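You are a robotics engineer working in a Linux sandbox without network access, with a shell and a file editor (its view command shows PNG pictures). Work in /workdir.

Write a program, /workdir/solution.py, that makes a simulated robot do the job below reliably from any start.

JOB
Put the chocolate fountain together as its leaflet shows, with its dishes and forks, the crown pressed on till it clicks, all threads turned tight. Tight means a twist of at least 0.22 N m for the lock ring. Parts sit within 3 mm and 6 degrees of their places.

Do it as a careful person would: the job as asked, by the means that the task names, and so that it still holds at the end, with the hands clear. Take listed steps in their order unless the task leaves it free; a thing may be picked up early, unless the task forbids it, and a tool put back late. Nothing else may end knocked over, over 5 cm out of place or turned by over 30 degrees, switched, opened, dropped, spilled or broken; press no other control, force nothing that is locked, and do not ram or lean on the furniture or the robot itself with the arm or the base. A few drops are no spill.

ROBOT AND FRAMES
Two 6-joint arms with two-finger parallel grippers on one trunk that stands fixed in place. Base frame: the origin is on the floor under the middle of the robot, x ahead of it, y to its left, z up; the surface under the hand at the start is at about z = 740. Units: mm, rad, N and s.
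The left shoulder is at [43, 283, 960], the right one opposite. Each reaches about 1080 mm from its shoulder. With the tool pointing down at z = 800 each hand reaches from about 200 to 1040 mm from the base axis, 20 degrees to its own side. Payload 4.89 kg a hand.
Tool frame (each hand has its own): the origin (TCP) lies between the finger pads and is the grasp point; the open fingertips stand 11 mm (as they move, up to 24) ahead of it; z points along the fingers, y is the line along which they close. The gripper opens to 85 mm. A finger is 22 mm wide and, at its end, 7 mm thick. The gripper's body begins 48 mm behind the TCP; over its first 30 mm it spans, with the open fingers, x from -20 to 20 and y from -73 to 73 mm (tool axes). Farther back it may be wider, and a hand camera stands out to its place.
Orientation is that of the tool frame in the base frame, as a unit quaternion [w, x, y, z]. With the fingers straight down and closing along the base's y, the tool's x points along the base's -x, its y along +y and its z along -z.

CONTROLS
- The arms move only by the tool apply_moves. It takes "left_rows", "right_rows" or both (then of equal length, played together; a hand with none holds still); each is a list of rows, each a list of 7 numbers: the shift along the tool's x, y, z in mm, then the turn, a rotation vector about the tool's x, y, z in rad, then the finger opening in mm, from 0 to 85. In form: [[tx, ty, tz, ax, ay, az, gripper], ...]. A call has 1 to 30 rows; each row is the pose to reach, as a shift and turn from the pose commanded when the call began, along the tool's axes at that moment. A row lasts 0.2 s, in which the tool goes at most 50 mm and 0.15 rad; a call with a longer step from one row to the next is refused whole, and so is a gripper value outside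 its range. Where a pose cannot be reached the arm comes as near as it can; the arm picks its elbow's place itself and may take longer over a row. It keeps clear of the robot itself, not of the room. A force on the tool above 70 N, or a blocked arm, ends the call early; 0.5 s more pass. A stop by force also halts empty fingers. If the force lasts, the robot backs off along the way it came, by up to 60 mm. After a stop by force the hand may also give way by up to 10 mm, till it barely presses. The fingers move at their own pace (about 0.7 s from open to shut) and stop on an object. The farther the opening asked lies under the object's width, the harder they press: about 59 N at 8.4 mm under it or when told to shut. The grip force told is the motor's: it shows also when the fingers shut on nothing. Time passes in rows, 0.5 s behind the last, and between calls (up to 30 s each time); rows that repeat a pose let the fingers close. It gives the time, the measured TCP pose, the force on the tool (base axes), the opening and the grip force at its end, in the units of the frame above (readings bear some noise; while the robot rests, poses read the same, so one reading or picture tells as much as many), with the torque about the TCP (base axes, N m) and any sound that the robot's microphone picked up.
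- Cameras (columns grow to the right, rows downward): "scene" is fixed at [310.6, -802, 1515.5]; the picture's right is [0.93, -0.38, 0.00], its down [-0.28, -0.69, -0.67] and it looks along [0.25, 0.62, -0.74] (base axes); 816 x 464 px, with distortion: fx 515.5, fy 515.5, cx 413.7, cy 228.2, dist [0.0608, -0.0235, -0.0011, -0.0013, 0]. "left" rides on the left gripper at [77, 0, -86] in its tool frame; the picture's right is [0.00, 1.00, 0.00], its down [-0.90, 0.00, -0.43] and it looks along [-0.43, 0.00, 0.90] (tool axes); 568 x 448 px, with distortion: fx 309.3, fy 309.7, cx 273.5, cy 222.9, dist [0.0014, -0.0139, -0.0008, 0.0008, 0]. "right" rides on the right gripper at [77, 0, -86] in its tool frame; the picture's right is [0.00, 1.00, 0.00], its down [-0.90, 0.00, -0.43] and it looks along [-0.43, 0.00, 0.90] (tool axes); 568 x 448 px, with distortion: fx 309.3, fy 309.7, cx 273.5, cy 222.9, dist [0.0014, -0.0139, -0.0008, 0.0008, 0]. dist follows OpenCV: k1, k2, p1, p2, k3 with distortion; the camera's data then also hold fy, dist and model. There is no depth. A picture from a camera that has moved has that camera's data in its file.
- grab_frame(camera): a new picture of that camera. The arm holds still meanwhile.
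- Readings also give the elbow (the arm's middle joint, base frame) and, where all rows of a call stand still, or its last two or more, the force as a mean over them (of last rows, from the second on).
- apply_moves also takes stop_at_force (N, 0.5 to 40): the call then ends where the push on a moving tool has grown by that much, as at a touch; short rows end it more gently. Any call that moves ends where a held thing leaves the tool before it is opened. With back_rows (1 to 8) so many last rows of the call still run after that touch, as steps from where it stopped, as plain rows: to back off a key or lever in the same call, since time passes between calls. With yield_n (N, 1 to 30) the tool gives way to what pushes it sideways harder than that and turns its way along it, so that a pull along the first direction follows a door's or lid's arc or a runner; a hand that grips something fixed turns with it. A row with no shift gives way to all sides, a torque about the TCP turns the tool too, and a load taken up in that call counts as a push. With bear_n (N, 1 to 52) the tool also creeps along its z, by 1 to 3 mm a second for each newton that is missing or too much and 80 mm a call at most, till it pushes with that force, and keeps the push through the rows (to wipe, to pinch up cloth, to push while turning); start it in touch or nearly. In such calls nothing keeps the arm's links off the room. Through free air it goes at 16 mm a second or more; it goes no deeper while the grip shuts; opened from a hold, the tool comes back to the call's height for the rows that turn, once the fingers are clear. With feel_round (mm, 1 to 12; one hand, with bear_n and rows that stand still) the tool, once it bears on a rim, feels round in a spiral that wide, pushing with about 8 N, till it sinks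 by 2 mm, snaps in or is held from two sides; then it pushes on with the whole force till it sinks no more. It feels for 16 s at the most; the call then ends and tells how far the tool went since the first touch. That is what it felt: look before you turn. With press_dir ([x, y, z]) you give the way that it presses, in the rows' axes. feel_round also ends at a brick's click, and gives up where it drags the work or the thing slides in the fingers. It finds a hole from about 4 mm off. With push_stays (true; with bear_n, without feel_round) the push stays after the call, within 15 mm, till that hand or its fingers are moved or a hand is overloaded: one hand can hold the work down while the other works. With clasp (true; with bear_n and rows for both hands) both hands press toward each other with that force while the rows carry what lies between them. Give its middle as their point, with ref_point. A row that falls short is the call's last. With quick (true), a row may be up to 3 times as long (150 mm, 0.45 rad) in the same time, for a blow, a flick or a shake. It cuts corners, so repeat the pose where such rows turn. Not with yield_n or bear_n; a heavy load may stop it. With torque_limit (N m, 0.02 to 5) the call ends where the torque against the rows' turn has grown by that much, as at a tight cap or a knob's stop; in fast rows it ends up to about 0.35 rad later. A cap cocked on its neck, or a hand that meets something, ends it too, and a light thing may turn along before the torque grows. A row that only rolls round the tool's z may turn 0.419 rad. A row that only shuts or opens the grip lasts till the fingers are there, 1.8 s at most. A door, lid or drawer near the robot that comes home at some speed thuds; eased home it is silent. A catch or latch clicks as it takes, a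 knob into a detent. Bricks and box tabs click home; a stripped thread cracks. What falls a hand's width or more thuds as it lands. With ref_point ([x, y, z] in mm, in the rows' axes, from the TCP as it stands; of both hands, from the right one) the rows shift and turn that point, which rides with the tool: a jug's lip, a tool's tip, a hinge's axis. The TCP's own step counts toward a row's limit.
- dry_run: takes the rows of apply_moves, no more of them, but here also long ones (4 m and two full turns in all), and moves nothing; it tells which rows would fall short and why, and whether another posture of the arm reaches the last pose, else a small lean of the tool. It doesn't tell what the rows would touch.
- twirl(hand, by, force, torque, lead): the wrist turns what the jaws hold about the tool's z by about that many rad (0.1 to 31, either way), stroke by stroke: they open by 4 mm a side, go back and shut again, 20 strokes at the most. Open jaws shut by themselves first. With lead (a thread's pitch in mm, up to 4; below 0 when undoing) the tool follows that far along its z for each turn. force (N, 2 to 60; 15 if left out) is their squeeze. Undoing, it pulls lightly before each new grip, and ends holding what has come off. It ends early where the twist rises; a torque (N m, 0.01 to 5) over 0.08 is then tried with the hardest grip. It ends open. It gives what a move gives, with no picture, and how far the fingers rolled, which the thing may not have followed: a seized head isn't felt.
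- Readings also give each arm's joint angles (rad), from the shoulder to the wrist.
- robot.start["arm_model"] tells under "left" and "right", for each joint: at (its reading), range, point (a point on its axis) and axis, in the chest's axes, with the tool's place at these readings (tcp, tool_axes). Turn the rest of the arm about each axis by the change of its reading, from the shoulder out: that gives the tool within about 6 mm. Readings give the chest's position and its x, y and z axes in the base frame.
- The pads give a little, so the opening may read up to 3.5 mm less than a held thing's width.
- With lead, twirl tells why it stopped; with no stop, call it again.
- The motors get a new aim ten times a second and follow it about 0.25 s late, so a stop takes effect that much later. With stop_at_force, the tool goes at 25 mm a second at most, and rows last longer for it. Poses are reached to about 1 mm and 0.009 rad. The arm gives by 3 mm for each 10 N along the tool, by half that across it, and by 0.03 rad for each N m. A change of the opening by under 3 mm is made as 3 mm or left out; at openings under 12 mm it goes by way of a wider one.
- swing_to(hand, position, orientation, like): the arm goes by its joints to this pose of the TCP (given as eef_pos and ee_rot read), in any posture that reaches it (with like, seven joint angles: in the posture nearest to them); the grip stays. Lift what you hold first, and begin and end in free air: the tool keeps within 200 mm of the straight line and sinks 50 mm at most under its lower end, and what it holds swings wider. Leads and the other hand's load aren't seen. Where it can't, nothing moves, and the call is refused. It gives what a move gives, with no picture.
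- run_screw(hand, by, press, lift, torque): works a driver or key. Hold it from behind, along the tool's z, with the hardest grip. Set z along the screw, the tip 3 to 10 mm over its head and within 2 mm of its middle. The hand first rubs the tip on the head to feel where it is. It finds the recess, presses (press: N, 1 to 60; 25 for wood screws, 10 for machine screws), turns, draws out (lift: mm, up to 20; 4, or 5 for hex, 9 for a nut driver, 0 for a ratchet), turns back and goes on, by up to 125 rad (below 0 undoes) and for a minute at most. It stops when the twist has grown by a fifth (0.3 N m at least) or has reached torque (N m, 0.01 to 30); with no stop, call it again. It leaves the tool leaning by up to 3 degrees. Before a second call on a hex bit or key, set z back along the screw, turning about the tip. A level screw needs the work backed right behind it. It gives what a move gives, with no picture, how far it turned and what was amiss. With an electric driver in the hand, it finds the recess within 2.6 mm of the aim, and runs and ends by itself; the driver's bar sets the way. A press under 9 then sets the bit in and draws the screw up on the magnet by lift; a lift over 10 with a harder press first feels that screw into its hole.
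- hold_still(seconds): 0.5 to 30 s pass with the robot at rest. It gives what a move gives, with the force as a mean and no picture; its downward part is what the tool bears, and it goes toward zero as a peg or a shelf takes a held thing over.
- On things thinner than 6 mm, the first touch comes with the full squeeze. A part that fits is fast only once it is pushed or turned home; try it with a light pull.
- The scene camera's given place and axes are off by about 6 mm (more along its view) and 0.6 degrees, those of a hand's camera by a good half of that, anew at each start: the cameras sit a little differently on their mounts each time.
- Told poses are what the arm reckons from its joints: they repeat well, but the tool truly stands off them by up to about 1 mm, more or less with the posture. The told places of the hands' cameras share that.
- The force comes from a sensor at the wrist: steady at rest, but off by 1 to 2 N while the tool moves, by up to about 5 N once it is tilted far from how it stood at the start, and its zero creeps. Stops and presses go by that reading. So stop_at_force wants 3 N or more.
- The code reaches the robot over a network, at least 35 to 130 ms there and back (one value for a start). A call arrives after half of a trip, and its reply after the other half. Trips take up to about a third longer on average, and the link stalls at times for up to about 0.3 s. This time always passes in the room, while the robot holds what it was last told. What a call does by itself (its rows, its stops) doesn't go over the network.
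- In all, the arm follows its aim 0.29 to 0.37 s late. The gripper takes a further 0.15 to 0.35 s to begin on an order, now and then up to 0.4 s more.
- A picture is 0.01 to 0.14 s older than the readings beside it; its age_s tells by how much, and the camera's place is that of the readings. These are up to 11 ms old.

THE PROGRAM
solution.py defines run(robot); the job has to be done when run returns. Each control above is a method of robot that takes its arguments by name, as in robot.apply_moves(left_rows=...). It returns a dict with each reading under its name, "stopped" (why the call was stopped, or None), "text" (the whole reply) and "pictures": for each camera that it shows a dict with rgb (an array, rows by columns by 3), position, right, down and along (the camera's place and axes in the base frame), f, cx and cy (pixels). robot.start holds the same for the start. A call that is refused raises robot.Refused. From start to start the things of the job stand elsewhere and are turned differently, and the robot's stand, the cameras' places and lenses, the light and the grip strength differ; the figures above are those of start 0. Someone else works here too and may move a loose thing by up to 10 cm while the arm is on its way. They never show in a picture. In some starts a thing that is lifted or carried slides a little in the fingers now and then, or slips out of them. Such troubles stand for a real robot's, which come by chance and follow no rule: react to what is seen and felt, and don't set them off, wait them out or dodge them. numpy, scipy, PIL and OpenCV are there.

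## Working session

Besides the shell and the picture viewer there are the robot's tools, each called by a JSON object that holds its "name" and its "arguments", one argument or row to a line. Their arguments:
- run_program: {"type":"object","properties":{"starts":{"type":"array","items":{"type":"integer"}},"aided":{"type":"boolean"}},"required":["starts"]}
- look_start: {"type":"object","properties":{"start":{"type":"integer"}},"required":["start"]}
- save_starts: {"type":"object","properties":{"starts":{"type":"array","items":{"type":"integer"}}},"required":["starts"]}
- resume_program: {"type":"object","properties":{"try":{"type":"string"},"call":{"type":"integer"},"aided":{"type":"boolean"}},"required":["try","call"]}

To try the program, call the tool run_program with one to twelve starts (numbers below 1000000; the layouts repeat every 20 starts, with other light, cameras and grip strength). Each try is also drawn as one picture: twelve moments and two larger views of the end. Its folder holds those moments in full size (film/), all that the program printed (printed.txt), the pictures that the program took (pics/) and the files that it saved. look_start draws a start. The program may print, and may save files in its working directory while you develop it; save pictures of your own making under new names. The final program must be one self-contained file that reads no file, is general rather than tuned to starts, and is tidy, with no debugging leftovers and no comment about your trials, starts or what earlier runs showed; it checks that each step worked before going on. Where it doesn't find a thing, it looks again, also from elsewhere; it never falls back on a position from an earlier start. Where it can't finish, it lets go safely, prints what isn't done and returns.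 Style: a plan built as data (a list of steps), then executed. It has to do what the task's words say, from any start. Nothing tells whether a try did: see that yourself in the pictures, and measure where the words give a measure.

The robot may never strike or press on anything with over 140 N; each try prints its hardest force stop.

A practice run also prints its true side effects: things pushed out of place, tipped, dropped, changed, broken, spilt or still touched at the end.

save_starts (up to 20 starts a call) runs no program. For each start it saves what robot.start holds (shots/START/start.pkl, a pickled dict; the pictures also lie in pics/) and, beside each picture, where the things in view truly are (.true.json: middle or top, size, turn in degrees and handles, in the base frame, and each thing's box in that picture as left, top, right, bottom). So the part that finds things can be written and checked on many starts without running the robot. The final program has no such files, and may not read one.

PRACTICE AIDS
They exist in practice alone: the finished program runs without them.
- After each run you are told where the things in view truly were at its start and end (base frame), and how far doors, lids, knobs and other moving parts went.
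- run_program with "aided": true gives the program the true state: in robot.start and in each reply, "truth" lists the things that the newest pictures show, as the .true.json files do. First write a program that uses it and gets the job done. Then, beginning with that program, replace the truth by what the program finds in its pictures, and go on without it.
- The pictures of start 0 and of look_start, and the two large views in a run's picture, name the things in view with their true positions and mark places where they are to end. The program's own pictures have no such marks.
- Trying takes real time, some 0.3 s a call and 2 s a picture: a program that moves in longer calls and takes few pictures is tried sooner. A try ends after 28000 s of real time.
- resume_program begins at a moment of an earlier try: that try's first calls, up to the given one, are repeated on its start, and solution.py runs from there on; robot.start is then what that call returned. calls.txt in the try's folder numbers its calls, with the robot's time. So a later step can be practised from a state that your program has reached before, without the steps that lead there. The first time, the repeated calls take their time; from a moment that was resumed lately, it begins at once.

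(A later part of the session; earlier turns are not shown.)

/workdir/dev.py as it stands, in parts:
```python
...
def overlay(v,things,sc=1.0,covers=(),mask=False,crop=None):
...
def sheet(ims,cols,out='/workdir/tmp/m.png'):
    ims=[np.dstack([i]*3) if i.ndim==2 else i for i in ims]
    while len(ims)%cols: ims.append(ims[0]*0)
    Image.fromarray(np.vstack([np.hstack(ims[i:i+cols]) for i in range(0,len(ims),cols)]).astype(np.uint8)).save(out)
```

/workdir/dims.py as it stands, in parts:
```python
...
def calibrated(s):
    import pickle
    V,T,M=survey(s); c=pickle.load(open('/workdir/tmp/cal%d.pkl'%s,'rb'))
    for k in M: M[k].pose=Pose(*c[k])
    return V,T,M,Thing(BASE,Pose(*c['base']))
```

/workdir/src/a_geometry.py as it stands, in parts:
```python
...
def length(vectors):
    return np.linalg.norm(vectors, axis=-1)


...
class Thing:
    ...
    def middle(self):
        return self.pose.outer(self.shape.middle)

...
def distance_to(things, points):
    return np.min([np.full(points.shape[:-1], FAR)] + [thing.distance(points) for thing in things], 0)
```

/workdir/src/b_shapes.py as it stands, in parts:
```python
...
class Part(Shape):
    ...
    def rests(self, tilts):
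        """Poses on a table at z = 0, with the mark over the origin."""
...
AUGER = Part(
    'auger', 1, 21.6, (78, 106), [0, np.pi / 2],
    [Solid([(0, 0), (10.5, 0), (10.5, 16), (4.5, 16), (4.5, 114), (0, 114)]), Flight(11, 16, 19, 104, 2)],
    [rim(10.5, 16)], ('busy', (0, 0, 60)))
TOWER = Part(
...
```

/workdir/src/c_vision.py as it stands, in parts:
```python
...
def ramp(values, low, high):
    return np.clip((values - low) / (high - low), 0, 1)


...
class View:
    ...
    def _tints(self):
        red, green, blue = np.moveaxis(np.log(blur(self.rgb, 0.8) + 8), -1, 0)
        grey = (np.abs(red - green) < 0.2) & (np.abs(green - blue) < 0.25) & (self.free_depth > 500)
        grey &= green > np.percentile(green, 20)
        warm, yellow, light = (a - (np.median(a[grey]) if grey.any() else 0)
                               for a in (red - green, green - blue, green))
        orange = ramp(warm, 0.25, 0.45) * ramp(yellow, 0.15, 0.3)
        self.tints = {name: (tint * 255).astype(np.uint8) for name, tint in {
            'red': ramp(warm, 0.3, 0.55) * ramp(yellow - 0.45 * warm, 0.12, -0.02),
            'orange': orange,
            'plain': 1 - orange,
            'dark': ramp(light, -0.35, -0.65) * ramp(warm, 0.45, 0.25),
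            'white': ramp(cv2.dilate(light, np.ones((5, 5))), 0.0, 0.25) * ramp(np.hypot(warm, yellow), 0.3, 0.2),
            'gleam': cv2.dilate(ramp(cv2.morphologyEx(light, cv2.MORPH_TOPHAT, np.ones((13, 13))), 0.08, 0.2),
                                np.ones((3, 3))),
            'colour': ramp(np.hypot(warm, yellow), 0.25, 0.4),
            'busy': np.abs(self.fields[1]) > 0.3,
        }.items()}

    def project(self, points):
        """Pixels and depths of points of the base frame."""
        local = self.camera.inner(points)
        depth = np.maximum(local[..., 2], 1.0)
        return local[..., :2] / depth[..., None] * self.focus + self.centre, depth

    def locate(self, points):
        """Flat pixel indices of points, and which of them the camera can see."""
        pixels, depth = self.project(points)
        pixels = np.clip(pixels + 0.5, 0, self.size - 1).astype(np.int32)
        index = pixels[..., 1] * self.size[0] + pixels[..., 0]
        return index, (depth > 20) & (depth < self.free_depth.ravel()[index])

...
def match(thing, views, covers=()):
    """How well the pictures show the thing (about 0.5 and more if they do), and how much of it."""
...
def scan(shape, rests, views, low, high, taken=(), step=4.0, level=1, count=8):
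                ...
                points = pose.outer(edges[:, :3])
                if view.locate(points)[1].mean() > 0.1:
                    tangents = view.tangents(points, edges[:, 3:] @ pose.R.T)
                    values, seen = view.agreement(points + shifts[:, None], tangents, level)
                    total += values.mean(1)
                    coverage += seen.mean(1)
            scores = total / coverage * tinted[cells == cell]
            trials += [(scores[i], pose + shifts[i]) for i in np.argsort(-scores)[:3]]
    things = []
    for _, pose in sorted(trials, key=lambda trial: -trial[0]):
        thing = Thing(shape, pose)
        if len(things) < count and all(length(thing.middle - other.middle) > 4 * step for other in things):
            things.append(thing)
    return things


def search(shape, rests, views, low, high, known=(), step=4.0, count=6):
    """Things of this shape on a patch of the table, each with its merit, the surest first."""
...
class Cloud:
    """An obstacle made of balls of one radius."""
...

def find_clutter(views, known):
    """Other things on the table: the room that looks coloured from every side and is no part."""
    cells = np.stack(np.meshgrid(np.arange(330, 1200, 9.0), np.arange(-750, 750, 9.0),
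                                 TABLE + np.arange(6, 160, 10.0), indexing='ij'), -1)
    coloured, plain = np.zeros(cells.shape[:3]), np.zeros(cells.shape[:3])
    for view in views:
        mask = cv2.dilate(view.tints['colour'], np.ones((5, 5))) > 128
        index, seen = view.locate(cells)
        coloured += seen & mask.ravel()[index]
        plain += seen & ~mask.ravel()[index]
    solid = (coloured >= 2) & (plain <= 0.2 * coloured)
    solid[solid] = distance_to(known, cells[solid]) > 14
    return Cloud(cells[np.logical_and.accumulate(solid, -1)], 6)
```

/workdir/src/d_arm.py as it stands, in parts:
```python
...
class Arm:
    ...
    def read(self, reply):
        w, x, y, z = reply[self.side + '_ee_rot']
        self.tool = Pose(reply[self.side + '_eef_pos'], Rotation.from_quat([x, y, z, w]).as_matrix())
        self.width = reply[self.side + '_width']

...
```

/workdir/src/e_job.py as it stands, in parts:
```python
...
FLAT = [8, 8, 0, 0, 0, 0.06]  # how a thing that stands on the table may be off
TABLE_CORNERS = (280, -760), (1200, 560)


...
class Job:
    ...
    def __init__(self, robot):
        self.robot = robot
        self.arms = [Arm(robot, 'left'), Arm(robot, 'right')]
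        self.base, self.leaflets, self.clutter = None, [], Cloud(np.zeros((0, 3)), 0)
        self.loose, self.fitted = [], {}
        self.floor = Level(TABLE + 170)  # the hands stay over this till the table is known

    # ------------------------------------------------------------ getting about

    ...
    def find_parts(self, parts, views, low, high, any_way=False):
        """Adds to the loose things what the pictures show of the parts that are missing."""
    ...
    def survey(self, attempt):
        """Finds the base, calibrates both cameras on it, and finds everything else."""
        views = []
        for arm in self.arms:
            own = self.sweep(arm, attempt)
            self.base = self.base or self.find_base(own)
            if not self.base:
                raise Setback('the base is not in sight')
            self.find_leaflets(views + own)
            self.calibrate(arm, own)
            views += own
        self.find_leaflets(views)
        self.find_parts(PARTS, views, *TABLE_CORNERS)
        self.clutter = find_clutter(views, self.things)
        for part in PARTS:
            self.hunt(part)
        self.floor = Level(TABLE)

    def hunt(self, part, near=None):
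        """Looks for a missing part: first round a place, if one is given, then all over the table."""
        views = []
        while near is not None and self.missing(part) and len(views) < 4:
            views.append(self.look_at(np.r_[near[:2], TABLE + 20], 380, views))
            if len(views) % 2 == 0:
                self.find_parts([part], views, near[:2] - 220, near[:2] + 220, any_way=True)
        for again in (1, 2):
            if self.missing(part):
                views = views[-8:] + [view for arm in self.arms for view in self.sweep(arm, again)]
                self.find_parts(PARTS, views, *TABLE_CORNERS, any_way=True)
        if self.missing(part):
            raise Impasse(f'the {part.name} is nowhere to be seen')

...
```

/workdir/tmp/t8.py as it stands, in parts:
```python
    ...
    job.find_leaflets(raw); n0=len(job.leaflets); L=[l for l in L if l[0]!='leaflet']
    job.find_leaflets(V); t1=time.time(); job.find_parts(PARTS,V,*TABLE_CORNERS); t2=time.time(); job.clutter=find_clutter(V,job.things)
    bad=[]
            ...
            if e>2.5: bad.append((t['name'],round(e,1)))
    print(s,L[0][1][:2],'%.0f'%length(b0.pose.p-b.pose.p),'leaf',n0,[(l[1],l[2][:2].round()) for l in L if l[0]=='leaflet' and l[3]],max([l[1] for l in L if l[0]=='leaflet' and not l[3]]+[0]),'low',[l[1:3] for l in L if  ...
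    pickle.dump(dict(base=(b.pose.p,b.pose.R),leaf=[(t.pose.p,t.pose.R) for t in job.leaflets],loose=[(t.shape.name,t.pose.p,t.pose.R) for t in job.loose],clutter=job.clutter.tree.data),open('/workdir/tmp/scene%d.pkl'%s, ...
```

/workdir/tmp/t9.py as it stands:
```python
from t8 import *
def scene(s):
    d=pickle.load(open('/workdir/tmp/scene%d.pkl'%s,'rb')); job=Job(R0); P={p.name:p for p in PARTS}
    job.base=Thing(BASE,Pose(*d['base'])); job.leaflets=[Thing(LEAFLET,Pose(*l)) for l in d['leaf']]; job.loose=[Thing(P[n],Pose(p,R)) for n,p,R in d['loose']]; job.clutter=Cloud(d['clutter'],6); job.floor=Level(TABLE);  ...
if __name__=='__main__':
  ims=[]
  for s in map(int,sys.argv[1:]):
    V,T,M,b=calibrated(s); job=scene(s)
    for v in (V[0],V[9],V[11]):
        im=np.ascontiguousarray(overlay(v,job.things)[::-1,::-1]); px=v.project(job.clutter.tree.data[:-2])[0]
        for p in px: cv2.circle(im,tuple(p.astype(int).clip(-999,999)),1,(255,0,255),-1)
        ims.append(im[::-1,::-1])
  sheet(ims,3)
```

View /workdir/tmp/m.png

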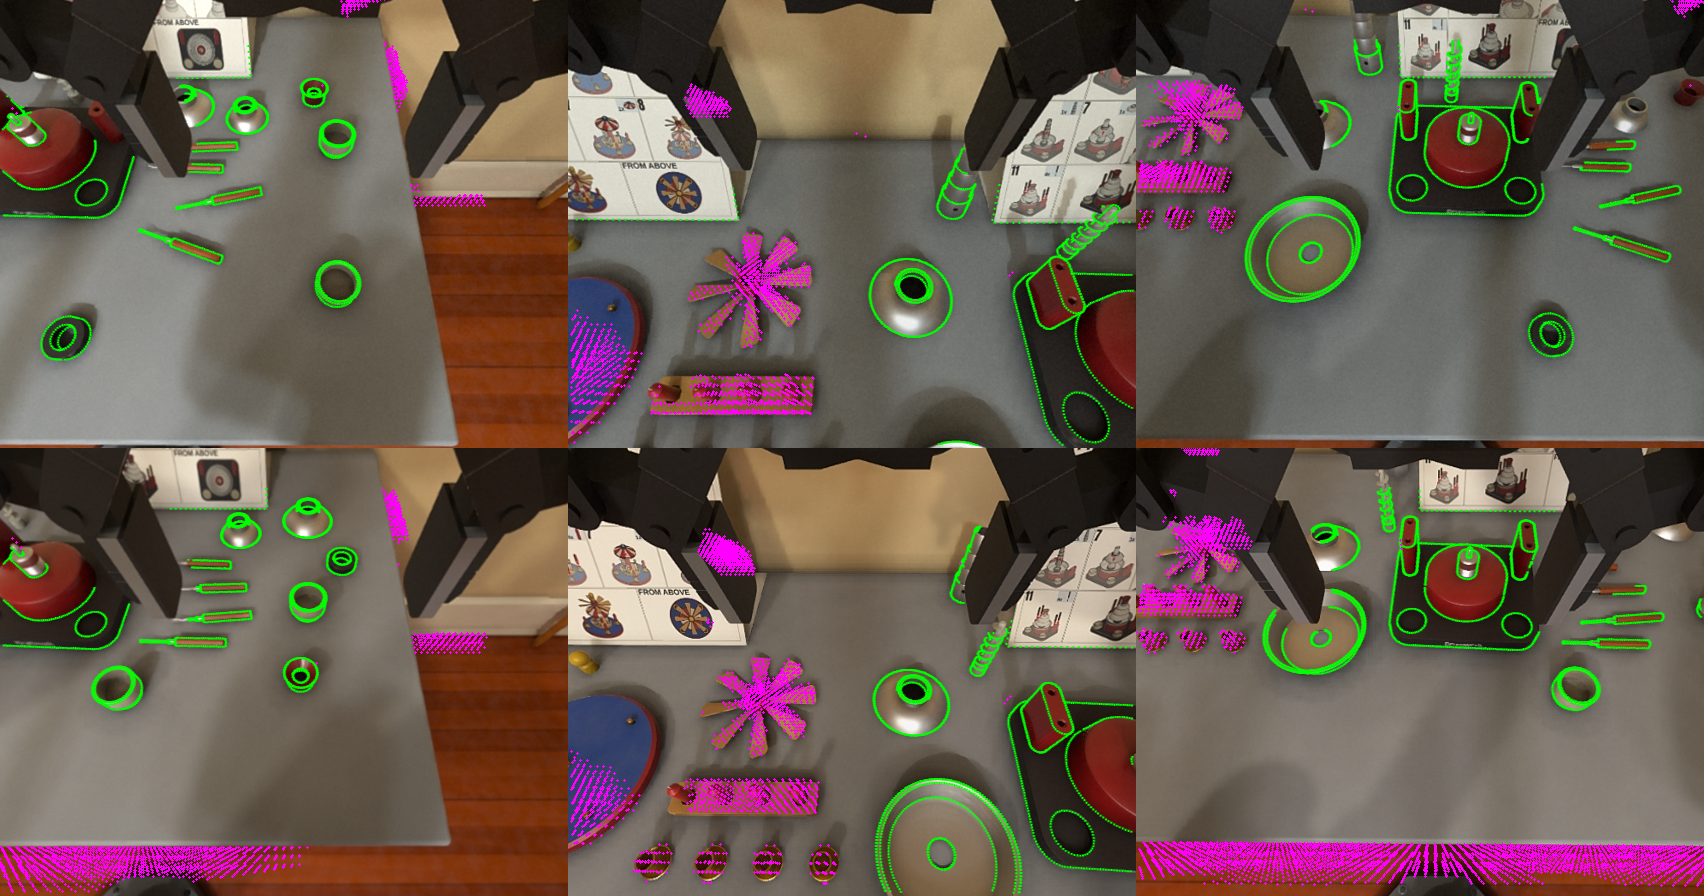

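```bash
cd /workdir; python3 - <<'E'
p='src/c_vision.py'; s=open(p).read()
s=s.replace("""length(thing.middle - other.middle) > 4 * step for other in things):""","""length(thing.middle - other.middle) > apart for other in things):""")
s=s.replace("""    things = []
    for _, pose in sorted(trials""","""    things, apart = [], max(4 * step, shape.radius / 2)
    for _, pose in sorted(trials""")
old=s[s.index("def find_clutter"):]
new='''def colour_votes(views, points):
    """In how many of the pictures each point looks coloured, and in how many grey."""
    coloured, grey = np.zeros((2, *points.shape[:-1]))
    for view in views:
        index, seen = view.locate(points)
        tinted = cv2.dilate(view.tints['colour'], np.ones((5, 5))).ravel()[index] > 128
        coloured += seen & tinted
        grey += seen & ~tinted
    return coloured, grey


def lattice(*axes):
    return np.stack(np.meshgrid(*axes, indexing='ij'), -1).astype(float)


def find_front(views):
    """The x from which on the grey table top is seen, and not the floor."""
    points = lattice(range(250, 450, 5), range(-400, 400, 20), [TABLE])
    coloured, grey = (votes.sum((1, 2)) for votes in colour_votes(views, points))
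    return points[grey <= coloured, 0, 0, 0].max(initial=250) + 15


def find_clutter(views, known, low, high):
    """Other things on the table: the room that looks coloured from every side and is no part."""
    cells = lattice(np.arange(low[0], high[0], 9), np.arange(low[1], high[1], 9), TABLE + np.arange(6, 160, 10))
    coloured, grey = colour_votes(views, cells)
    solid = (coloured >= 2) & (grey <= 0.2 * coloured)
    solid[solid] = distance_to(known, cells[solid]) > 14
    return Cloud(cells[np.logical_and.accumulate(solid, -1)], 6)

'''
s=s.replace(old,new)
open(p,'w').write(s)
p='src/e_job.py'; s=open(p).read()
s=s.replace("TABLE_CORNERS = (280, -760), (1200, 560)\n","")
s=s.replace("""        self.find_parts(PARTS, views, *TABLE_CORNERS)
        self.clutter = find_clutter(views, self.things)""","""        self.corners[0, 0] = find_front(views)
        self.find_parts(PARTS, views, *self.corners)
        self.clutter = find_clutter(views, self.things, *self.corners)""")
s=s.replace("*TABLE_CORNERS","*self.corners")
s=s.replace("""        self.loose, self.fitted = [], {}
""","""        self.loose, self.fitted = [], {}
        self.corners = np.array([[250.0, -700], [1200, 600]])  # of the part of the table that is searched
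        self.retreat = None  # the pose to go back to while a hand is among things
""")
s=s.replace("near[:2] - 220, near[:2] + 220, any_way=True","*np.clip([near[:2] - 220, near[:2] + 220], *self.corners), any_way=True")
open(p,'w').write(s)
p='tmp/t8.py'; s=open(p).read()
s=s.replace("job.find_parts(PARTS,V,*TABLE_CORNERS)","job.corners[0,0]=find_front(V); job.find_parts(PARTS,V,*job.corners)").replace("find_clutter(V,job.things)","find_clutter(V,job.things,*job.corners)").replace("'clutter',","'front',job.corners[0,0],'clutter',")
open(p,'w').write(s)
E
cd tmp; (OMP_NUM_THREADS=1 ../py t8.py 0 1 2 3 4 5 6 7 8 9 > o1 2>&1 &) ; (OMP_NUM_THREADS=1 ../py t8.py 10 11 12 13 14 15 16 17 18 19 > o2 2>&1 &); sleep 570; cat o1 o2
```

```text
0 [0.39, 0.07] 2 leaf 2 [(0.48, array([ 895., -132.])), (0.3, array([896., 702.]))] 0.29 low [('fork', 0.33), ('auger', 0.28), ('tower', 0.26)] BAD [] front 310.0 clutter 1875 t 12 45 0
1 [0.47, 0.12] 4 leaf 2 [(0.54, array([ 943., -112.])), (0.41, array([949., 704.]))] 0.24 low [('fork', 0.35), ('small tier', 0.33), ('tower', 0.31)] BAD [('plastic auger', 999)] front 365.0 clutter 1436 t 9 38 0
2 [0.45, 0.08] 4 leaf 2 [(0.5, array([ 898., -194.])), (0.36, array([895., 651.]))] 0.27 low [('fork', 0.29), ('tower', 0.27), ('auger', 0.22)] BAD [] front 315.0 clutter 1939 t 9 37 0
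3 [0.48, 0.06] 1 leaf 2 [(0.43, array([943., -85.])), (0.35, array([949., 705.]))] 0.22 low [('small tier', 0.37), ('fork', 0.36), ('tower', 0.26)] BAD [('plastic auger', 999)] front 365.0 clutter 1686 t 8 39 0
4 [0.5, 0.07] 9 leaf 1 [(0.49, array([849., -30.]))] 0.27 low [('lock ring', 0.38), ('auger', 0.28), ('tower', 0.27)] BAD [('dipping fork', 2.6)] front 265.0 clutter 3439 t 9 38 0
5 [0.35, 0.08] 2 leaf 1 [(0.5, array([900., -31.]))] 0.25 low [('small tier', 0.34), ('tower', 0.29), ('auger', 0.2)] BAD [] front 315.0 clutter 2949 t 9 44 0
6 [0.44, 0.09] 2 leaf 2 [(0.58, array([ 848., -194.])), (0.35, array([847., 651.]))] 0.32 low [('fork', 0.32), ('tower', 0.32), ('auger', 0.21)] BAD [('dipping fork', 3.7)] front 270.0 clutter 2024 t 10 38 0
7 [0.35, 0.08] 3 leaf 2 [(0.56, array([ 946., -165.])), (0.31, array([948., 704.]))] 0.29 low [('fork', 0.31), ('auger', 0.24), ('tower', 0.22)] BAD [('steel tower', 2.5)] front 360.0 clutter 1744 t 9 41 0
8 [0.41, 0.06] 3 leaf 2 [(0.43, array([948., 651.])), (0.43, array([ 950., -159.]))] 0.24 low [('small tier', 0.34), ('tower', 0.33), ('fork', 0.3)] BAD [('plastic auger', 999)] front 360.0 clutter 1735 t 8 37 0
9 [0.42, 0.07] 4 leaf 2 [(0.48, array([ 796., -273.])), (0.45, array([797., 601.]))] 0.25 low [('fork', 0.36), ('tower', 0.36), ('auger', 0.27)] BAD [] front 265.0 clutter 2148 t 11 35 0
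10 [0.29, 0.08] 4 leaf 2 [(0.47, array([ 803., -215.])), (0.43, array([797., 601.]))] 0.24 low [('fork', 0.34), ('tower', 0.28), ('auger', 0.25)] BAD [] front 265.0 clutter 2111 t 13 39 0
11 [0.38, 0.07] 6 leaf 2 [(0.49, array([ 895., -174.])), (0.4, array([897., 652.]))] 0.25 low [('small tier', 0.33), ('tower', 0.27), ('auger', 0.22)] BAD [] front 315.0 clutter 1886 t 9 37 0
12 [0.49, 0.08] 1 leaf 2 [(0.58, array([953., -80.])), (0.35, array([947., 752.]))] 0.34 low [('large tier', 0.29), ('auger', 0.27), ('tower', 0.27)] BAD [] front 365.0 clutter 1782 t 8 39 0
13 [0.47, 0.05] 2 leaf 2 [(0.47, array([795., -25.])), (0.4, array([797., 802.]))] 0.25 low [('small tier', 0.35), ('auger', 0.29), ('tower', 0.28)] BAD [] front 265.0 clutter 2074 t 11 38 0
14 [0.42, 0.1] 6 leaf 2 [(0.62, array([ 892., -108.])), (0.26, array([898., 752.]))] 0.29 low [('large tier', 0.29), ('auger', 0.23), ('tower', 0.23)] BAD [('medium tier', 6.0)] front 315.0 clutter 1619 t 8 37 0
15 [0.43, 0.08] 2 leaf 2 [(0.46, array([797., -53.])), (0.41, array([797., 751.]))] 0.24 low [('fork', 0.39), ('tower', 0.3), ('auger', 0.22)] BAD [] front 265.0 clutter 837 t 12 42 0
16 [0.47, 0.08] 2 leaf 2 [(0.48, array([ 803., -187.])), (0.38, array([798., 650.]))] 0.23 low [('tower', 0.28), ('fork', 0.25), ('auger', 0.21)] BAD [] front 265.0 clutter 1622 t 12 39 0
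17 [0.51, 0.03] 5 leaf 2 [(0.47, array([805., -89.])), (0.4, array([798., 752.]))] 0.27 low [('small tier', 0.38), ('tower', 0.28), ('auger', 0.26)] BAD [] front 265.0 clutter 762 t 11 39 0
18 [0.48, 0.1] 4 leaf 2 [(0.51, array([848., -51.])), (0.3, array([849., 753.]))] 0.3 low [('large tier', 0.31), ('tower', 0.3), ('auger', 0.23)] BAD [] front 270.0 clutter 1249 t 10 39 0
19 [0.33, 0.07] 5 leaf 2 [(0.46, array([899., -78.])), (0.37, array([898., 753.]))] 0.25 low [('tower', 0.34), ('fork', 0.29), ('auger', 0.25)] BAD [] front 315.0 clutter 3333 t 9 40 0
```

```bash
cd /workdir; cat > tmp/t12.py <<'E'
from t9 import *
ims=[]
for s in (1,3,8,5):
    V,T,M,b=calibrated(s); job=scene(s)
    t=[t for t in T if t['name']=='plastic auger'][0]; c=np.array(t['centre'])
    known=[job.base]+job.leaflets
    f=search(AUGER,list(AUGER.rests([0])),V,c[:2]-12,c[:2]+12,known,count=3)
    g=search(AUGER,list(AUGER.rests([0])),V,(330,-700),(1200,600),known,count=6)
    print(s,c,[(round(a,2),x.middle) for a,x in f],[(round(a,2),x.middle) for a,x in g])
    th=f[0][1]; R=[]
    for v in V:
        q,cov=match(th,[v],known)
        if cov>0.3: R.append((q,cov,v))
    print([(round(q,2),round(c_,1)) for q,c_,v in R])
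    for q,cov,v in (R*3)[:4]:
        p=v.project(c)[0]; raw=cv2.getRectSubPix(cv2.resize(v.rgb,None,fx=3,fy=3,interpolation=cv2.INTER_CUBIC),(200,330),(float(p[0]*3+1),float(p[1]*3+1))).clip(0,255)[::-1,::-1]
        ims+= [raw,overlay(v,[th],3,crop=330)[:,65:265]]
sheet(ims,8)
E
cd tmp; ../py t12.py
```

```text
1 [902.  19. 797.] [(0.12, array([901.7,  19.3, 797. ]))] [(0.12, array([338.6, 275. , 797. ])), (0.12, array([629. , 331.6, 797. ])), (0.11, array([ 338.6, -143.1,  797. ])), (0.1, array([687.9, 354.2, 797. ])), (0.1, array([ 338.5, -242.9,  797. ]))]
[(0.19, 0.8), (-0.07, 0.7), (0.06, 1.0), (0.04, 0.5), (0.27, 1.0), (0.23, 1.0), (0.13, 0.7), (0.09, 1.0), (0.07, 0.5)]
3 [891. 101. 797.] [(0.18, array([891.1, 101.2, 797. ]))] [(0.18, array([891.1, 101.1, 797. ])), (0.14, array([338.5, 273. , 797. ])), (0.12, array([330.4, -40.2, 797. ])), (0.12, array([626.7, 331.7, 797. ])), (0.08, array([338.5, 579.7, 797. ])), (0.08, array([338.3, 318.2, 797. ]))]
[(0.2, 1.0), (0.21, 0.4), (0.16, 0.8), (0.26, 0.8), (0.13, 0.7), (0.23, 0.9), (0.15, 1.0), (0.18, 0.7), (0.14, 0.8), (0.19, 0.6), (0.24, 0.3)]
8 [823.  75. 797.] [(0.19, array([823.1,  74.2, 797. ])), (0.03, array([812. ,  63.5, 797. ]))] [(0.14, array([330. , -36.9, 797. ])), (0.14, array([626.7, 279.4, 797. ])), (0.13, array([686.8, 304.9, 797. ])), (0.12, array([338.7, 259.6, 797. ])), (0.11, array([ 338.7, -395.3,  797. ])), (0.11, array([ 338.7, -260.1,  797. ]))]
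[(0.18, 1.0), (0.15, 0.4), (0.16, 0.6), (0.23, 0.8), (0.24, 1.0), (0.22, 1.0), (0.17, 1.0), (0.21, 0.6), (0.28, 0.8)]
5 [816. 166. 797.] [(0.2, array([815.2, 166.5, 797. ]))] [(0.2, array([815.2, 166.5, 797. ])), (0.12, array([ 390.2, -525.2,  797. ])), (0.11, array([ 390., -625.,  797.])), (0.09, array([ 389.5, -667. ,  797. ])), (0.09, array([ 367.8, -523.3,  797. ]))]
[(0.22, 1.0), (0.14, 0.9), (0.24, 0.6), (0.19, 1.0), (0.28, 1.0), (0.24, 1.0), (0.22, 1.0), (0.12, 0.9), (0.28, 0.6)]
```

View /workdir/tmp/m.png

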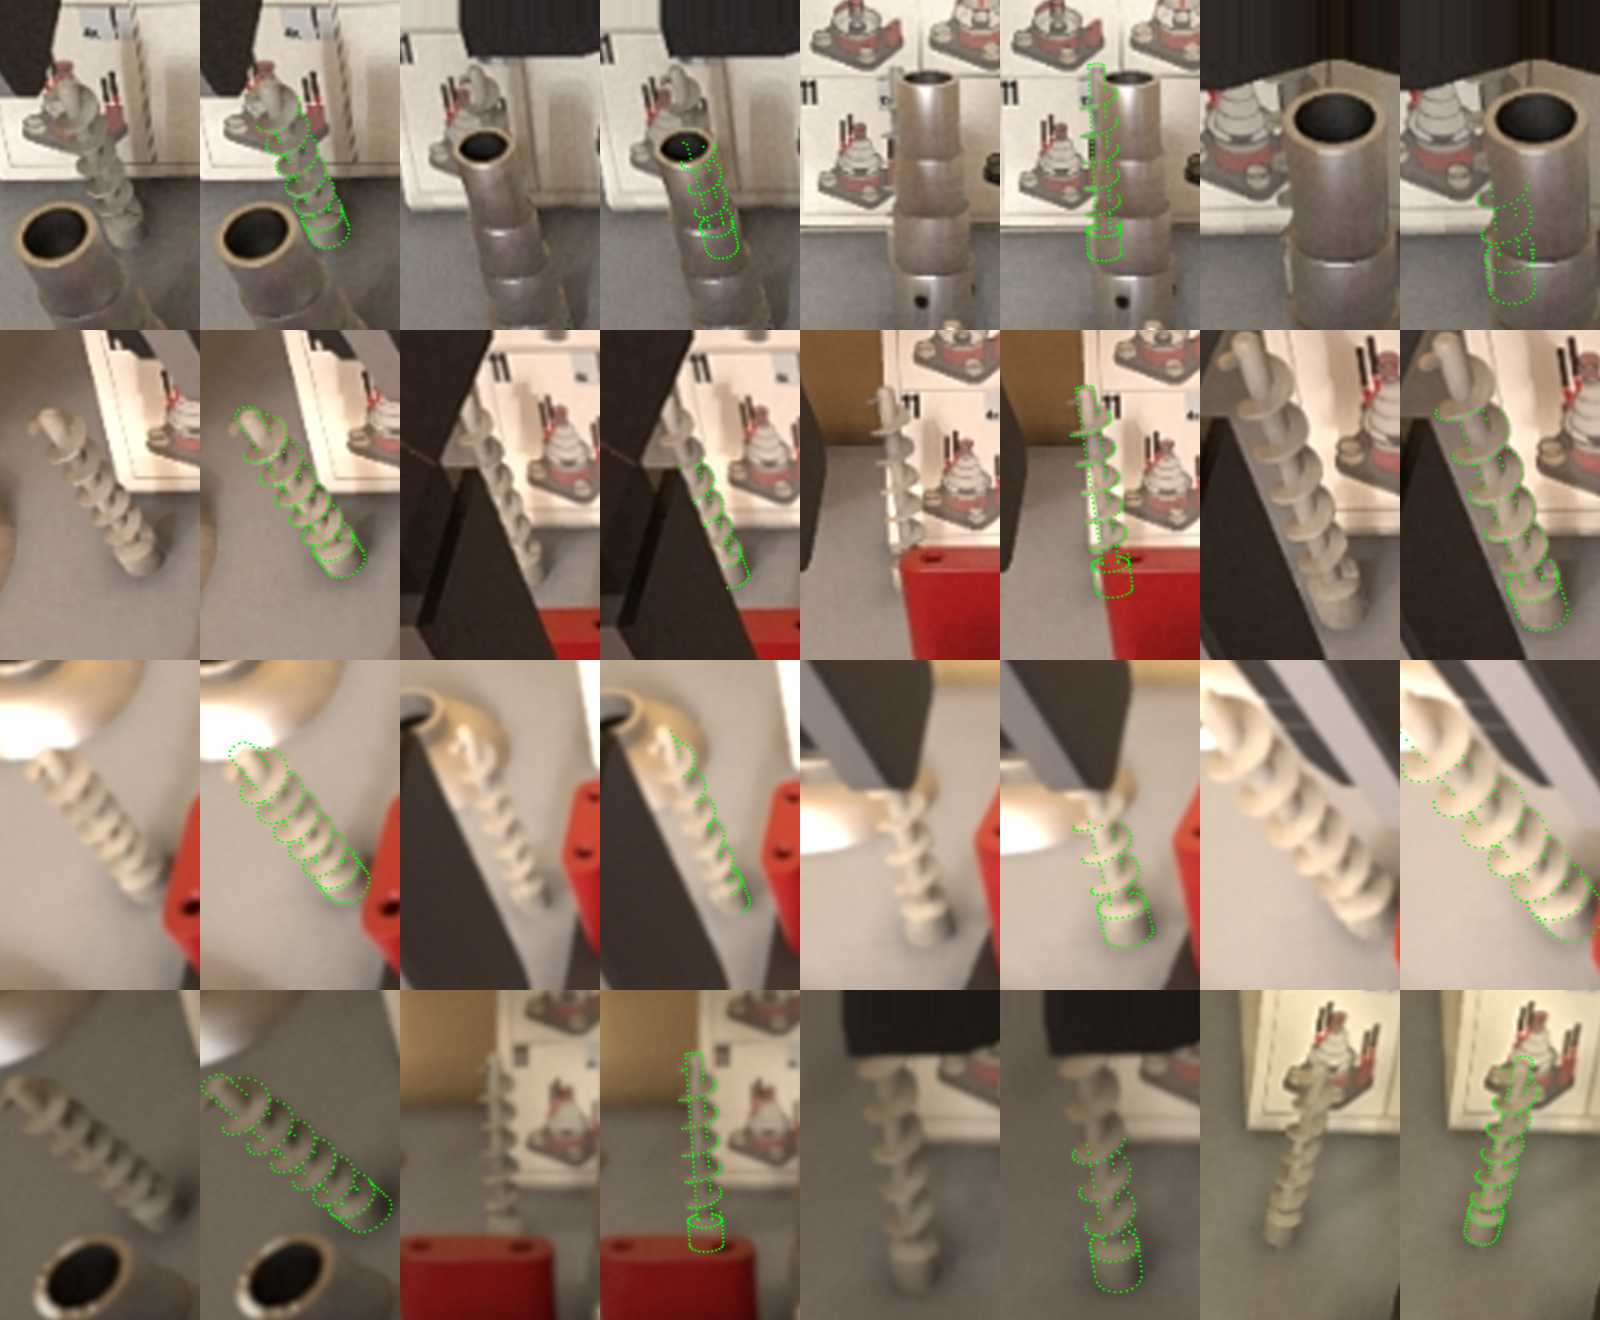

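```bash
cd /workdir; python3 - <<'E'
p='src/c_vision.py'; s=open(p).read()
s=s.replace("""        orange = ramp(warm, 0.25, 0.45) * ramp(yellow, 0.15, 0.3)
""","")
s=s.replace("""            'orange': orange,
            'plain': 1 - orange,
""","""            'orange': ramp(warm, 0.25, 0.45) * ramp(yellow, 0.15, 0.3),
""")
s=s.replace("'colour': ramp(np.hypot(warm, yellow), 0.25, 0.4),","'grey': ramp(np.hypot(warm, yellow), 0.4, 0.25),")
s=s.replace("tinted = cv2.dilate(view.tints['colour'], np.ones((5, 5))).ravel()[index] > 128","tinted = cv2.erode(view.tints['grey'], np.ones((5, 5))).ravel()[index] < 128")
open(p,'w').write(s)
p='src/b_shapes.py'; s=open(p).read()
s=s.replace("'plain'","'grey'")
s=s.replace("[rim(10.5, 16)], ('busy', (0, 0, 60)))","[rim(10.5, 16)], ('busy', (0, 0, 60)), [('grey', (0, 0, z)) for z in (8, 30, 50, 70)])")
open(p,'w').write(s)
E
cat > tmp/t13.py <<'E'
from t9 import *
for s in map(int,sys.argv[1:]):
    V,T,M,b=calibrated(s); job=scene(s)
    t=[t for t in T if t['name']=='plastic auger'][0]; c=np.array(t['centre'])
    known=[x for x in job.things if x.shape is not AUGER]
    g=search(AUGER,list(AUGER.rests([0])),V,(find_front(V),-700),(1200,600),known,count=8)
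    print(s,c,[(round(a,2),'TRUE' if length(x.middle-c)<4 else x.middle[:2].round()) for a,x in g[:5]],flush=True)
E
cd tmp; (OMP_NUM_THREADS=1 ../py t13.py 0 1 2 3 4 5 6 7 8 9 > o1 2>&1 &) ; OMP_NUM_THREADS=1 ../py t13.py 10 11 12 13 14 15 16 17 18 19 > o2 2>&1; sleep 5; cat o1 o2
```

```text
0 [839. -20. 797.] [(0.28, 'TRUE'), (0.07, array([824., 471.])), (0.05, array([ 690., -244.]))]
1 [902.  19. 797.] [(0.19, 'TRUE'), (0.06, array([ 364., -220.])), (0.06, array([364.,  87.])), (0.05, array([364., 196.]))]
2 [809. 143. 797.] [(0.22, 'TRUE'), (0.05, array([822., 419.])), (0.04, array([1145.,  461.])), (0.04, array([1181.,  470.])), (0.0, array([1179., -384.]))]
3 [891. 101. 797.] [(0.18, 'TRUE'), (0.07, array([ 364., -279.])), (0.07, array([364.,  84.])), (0.07, array([ 364., -224.])), (0.06, array([364., 176.]))]
4 [802. 170. 797.] [(0.28, 'TRUE'), (0.07, array([1131.,  498.])), (0.07, array([624., 565.])), (0.07, array([739., 587.])), (0.06, array([1196.,  525.]))]
5 [816. 166. 797.] [(0.2, 'TRUE'), (0.04, array([675., 551.])), (0.04, array([910., 347.]))]
6 [813.  93. 797.] [(0.21, 'TRUE'), (0.09, array([777., 424.])), (0.0, array([1130.,  492.]))]
7 [897. 105. 797.] [(0.22, 'TRUE'), (0.07, array([ 364., -234.])), (0.06, array([1102.,  100.])), (0.0, array([1196.,  532.]))]
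8 [823.  75. 797.] [(0.19, 'TRUE'), (0.07, array([359., 184.]))]
9 [ 731. -128.  797.] [(0.27, 'TRUE'), (0.11, array([1085., -503.])), (0.1, array([1169., -513.])), (0.09, array([1196., -516.])), (0.08, array([734., 376.]))]
10 [671.  47. 797.] [(0.22, 'TRUE'), (0.18, array([1103., -409.])), (0.17, array([1164., -408.])), (0.08, array([729., 371.])), (0.08, array([1088., -415.]))]
11 [800.  17. 797.] [(0.22, 'TRUE'), (0.06, array([ 520., -529.])), (0.06, array([826., 423.])), (0.02, array([1146.,  465.]))]
12 [856. 191. 797.] [(0.25, 'TRUE'), (0.06, array([883., 523.]))]
13 [678. 272. 797.] [(0.29, 'TRUE'), (0.06, array([691., 585.])), (0.05, array([752., 594.])), (0.05, array([837., 281.]))]
14 [758. 231. 797.] [(0.23, 'TRUE'), (0.07, array([834., 524.])), (0.05, array([1114., -339.])), (0.05, array([ 376., -157.]))]
15 [732. 190. 797.] [(0.22, 'TRUE'), (0.1, array([1013., -280.])), (0.09, array([1105., -239.])), (0.07, array([692., 540.])), (0.06, array([ 478., -232.]))]
16 [735.  42. 797.] [(0.19, 'TRUE'), (0.08, array([735., 424.])), (0.04, array([ 686., -285.])), (0.0, array([1105., -372.])), (0.0, array([1125., -372.]))]
17 [655.  86. 797.] [(0.26, 'TRUE'), (0.08, array([691., 535.])), (0.05, array([1035., -310.])), (0.05, array([1116., -281.])), (0.04, array([ 397., -224.]))]
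18 [729. 222. 797.] [(0.23, 'TRUE'), (0.09, array([ 319., -401.])), (0.07, array([310., 367.])), (0.07, array([ 326., -425.])), (0.07, array([1041.,  499.]))]
19 [855. 105. 797.] [(0.25, 'TRUE'), (0.07, array([344., 343.])), (0.07, array([1099.,  505.]))]
```

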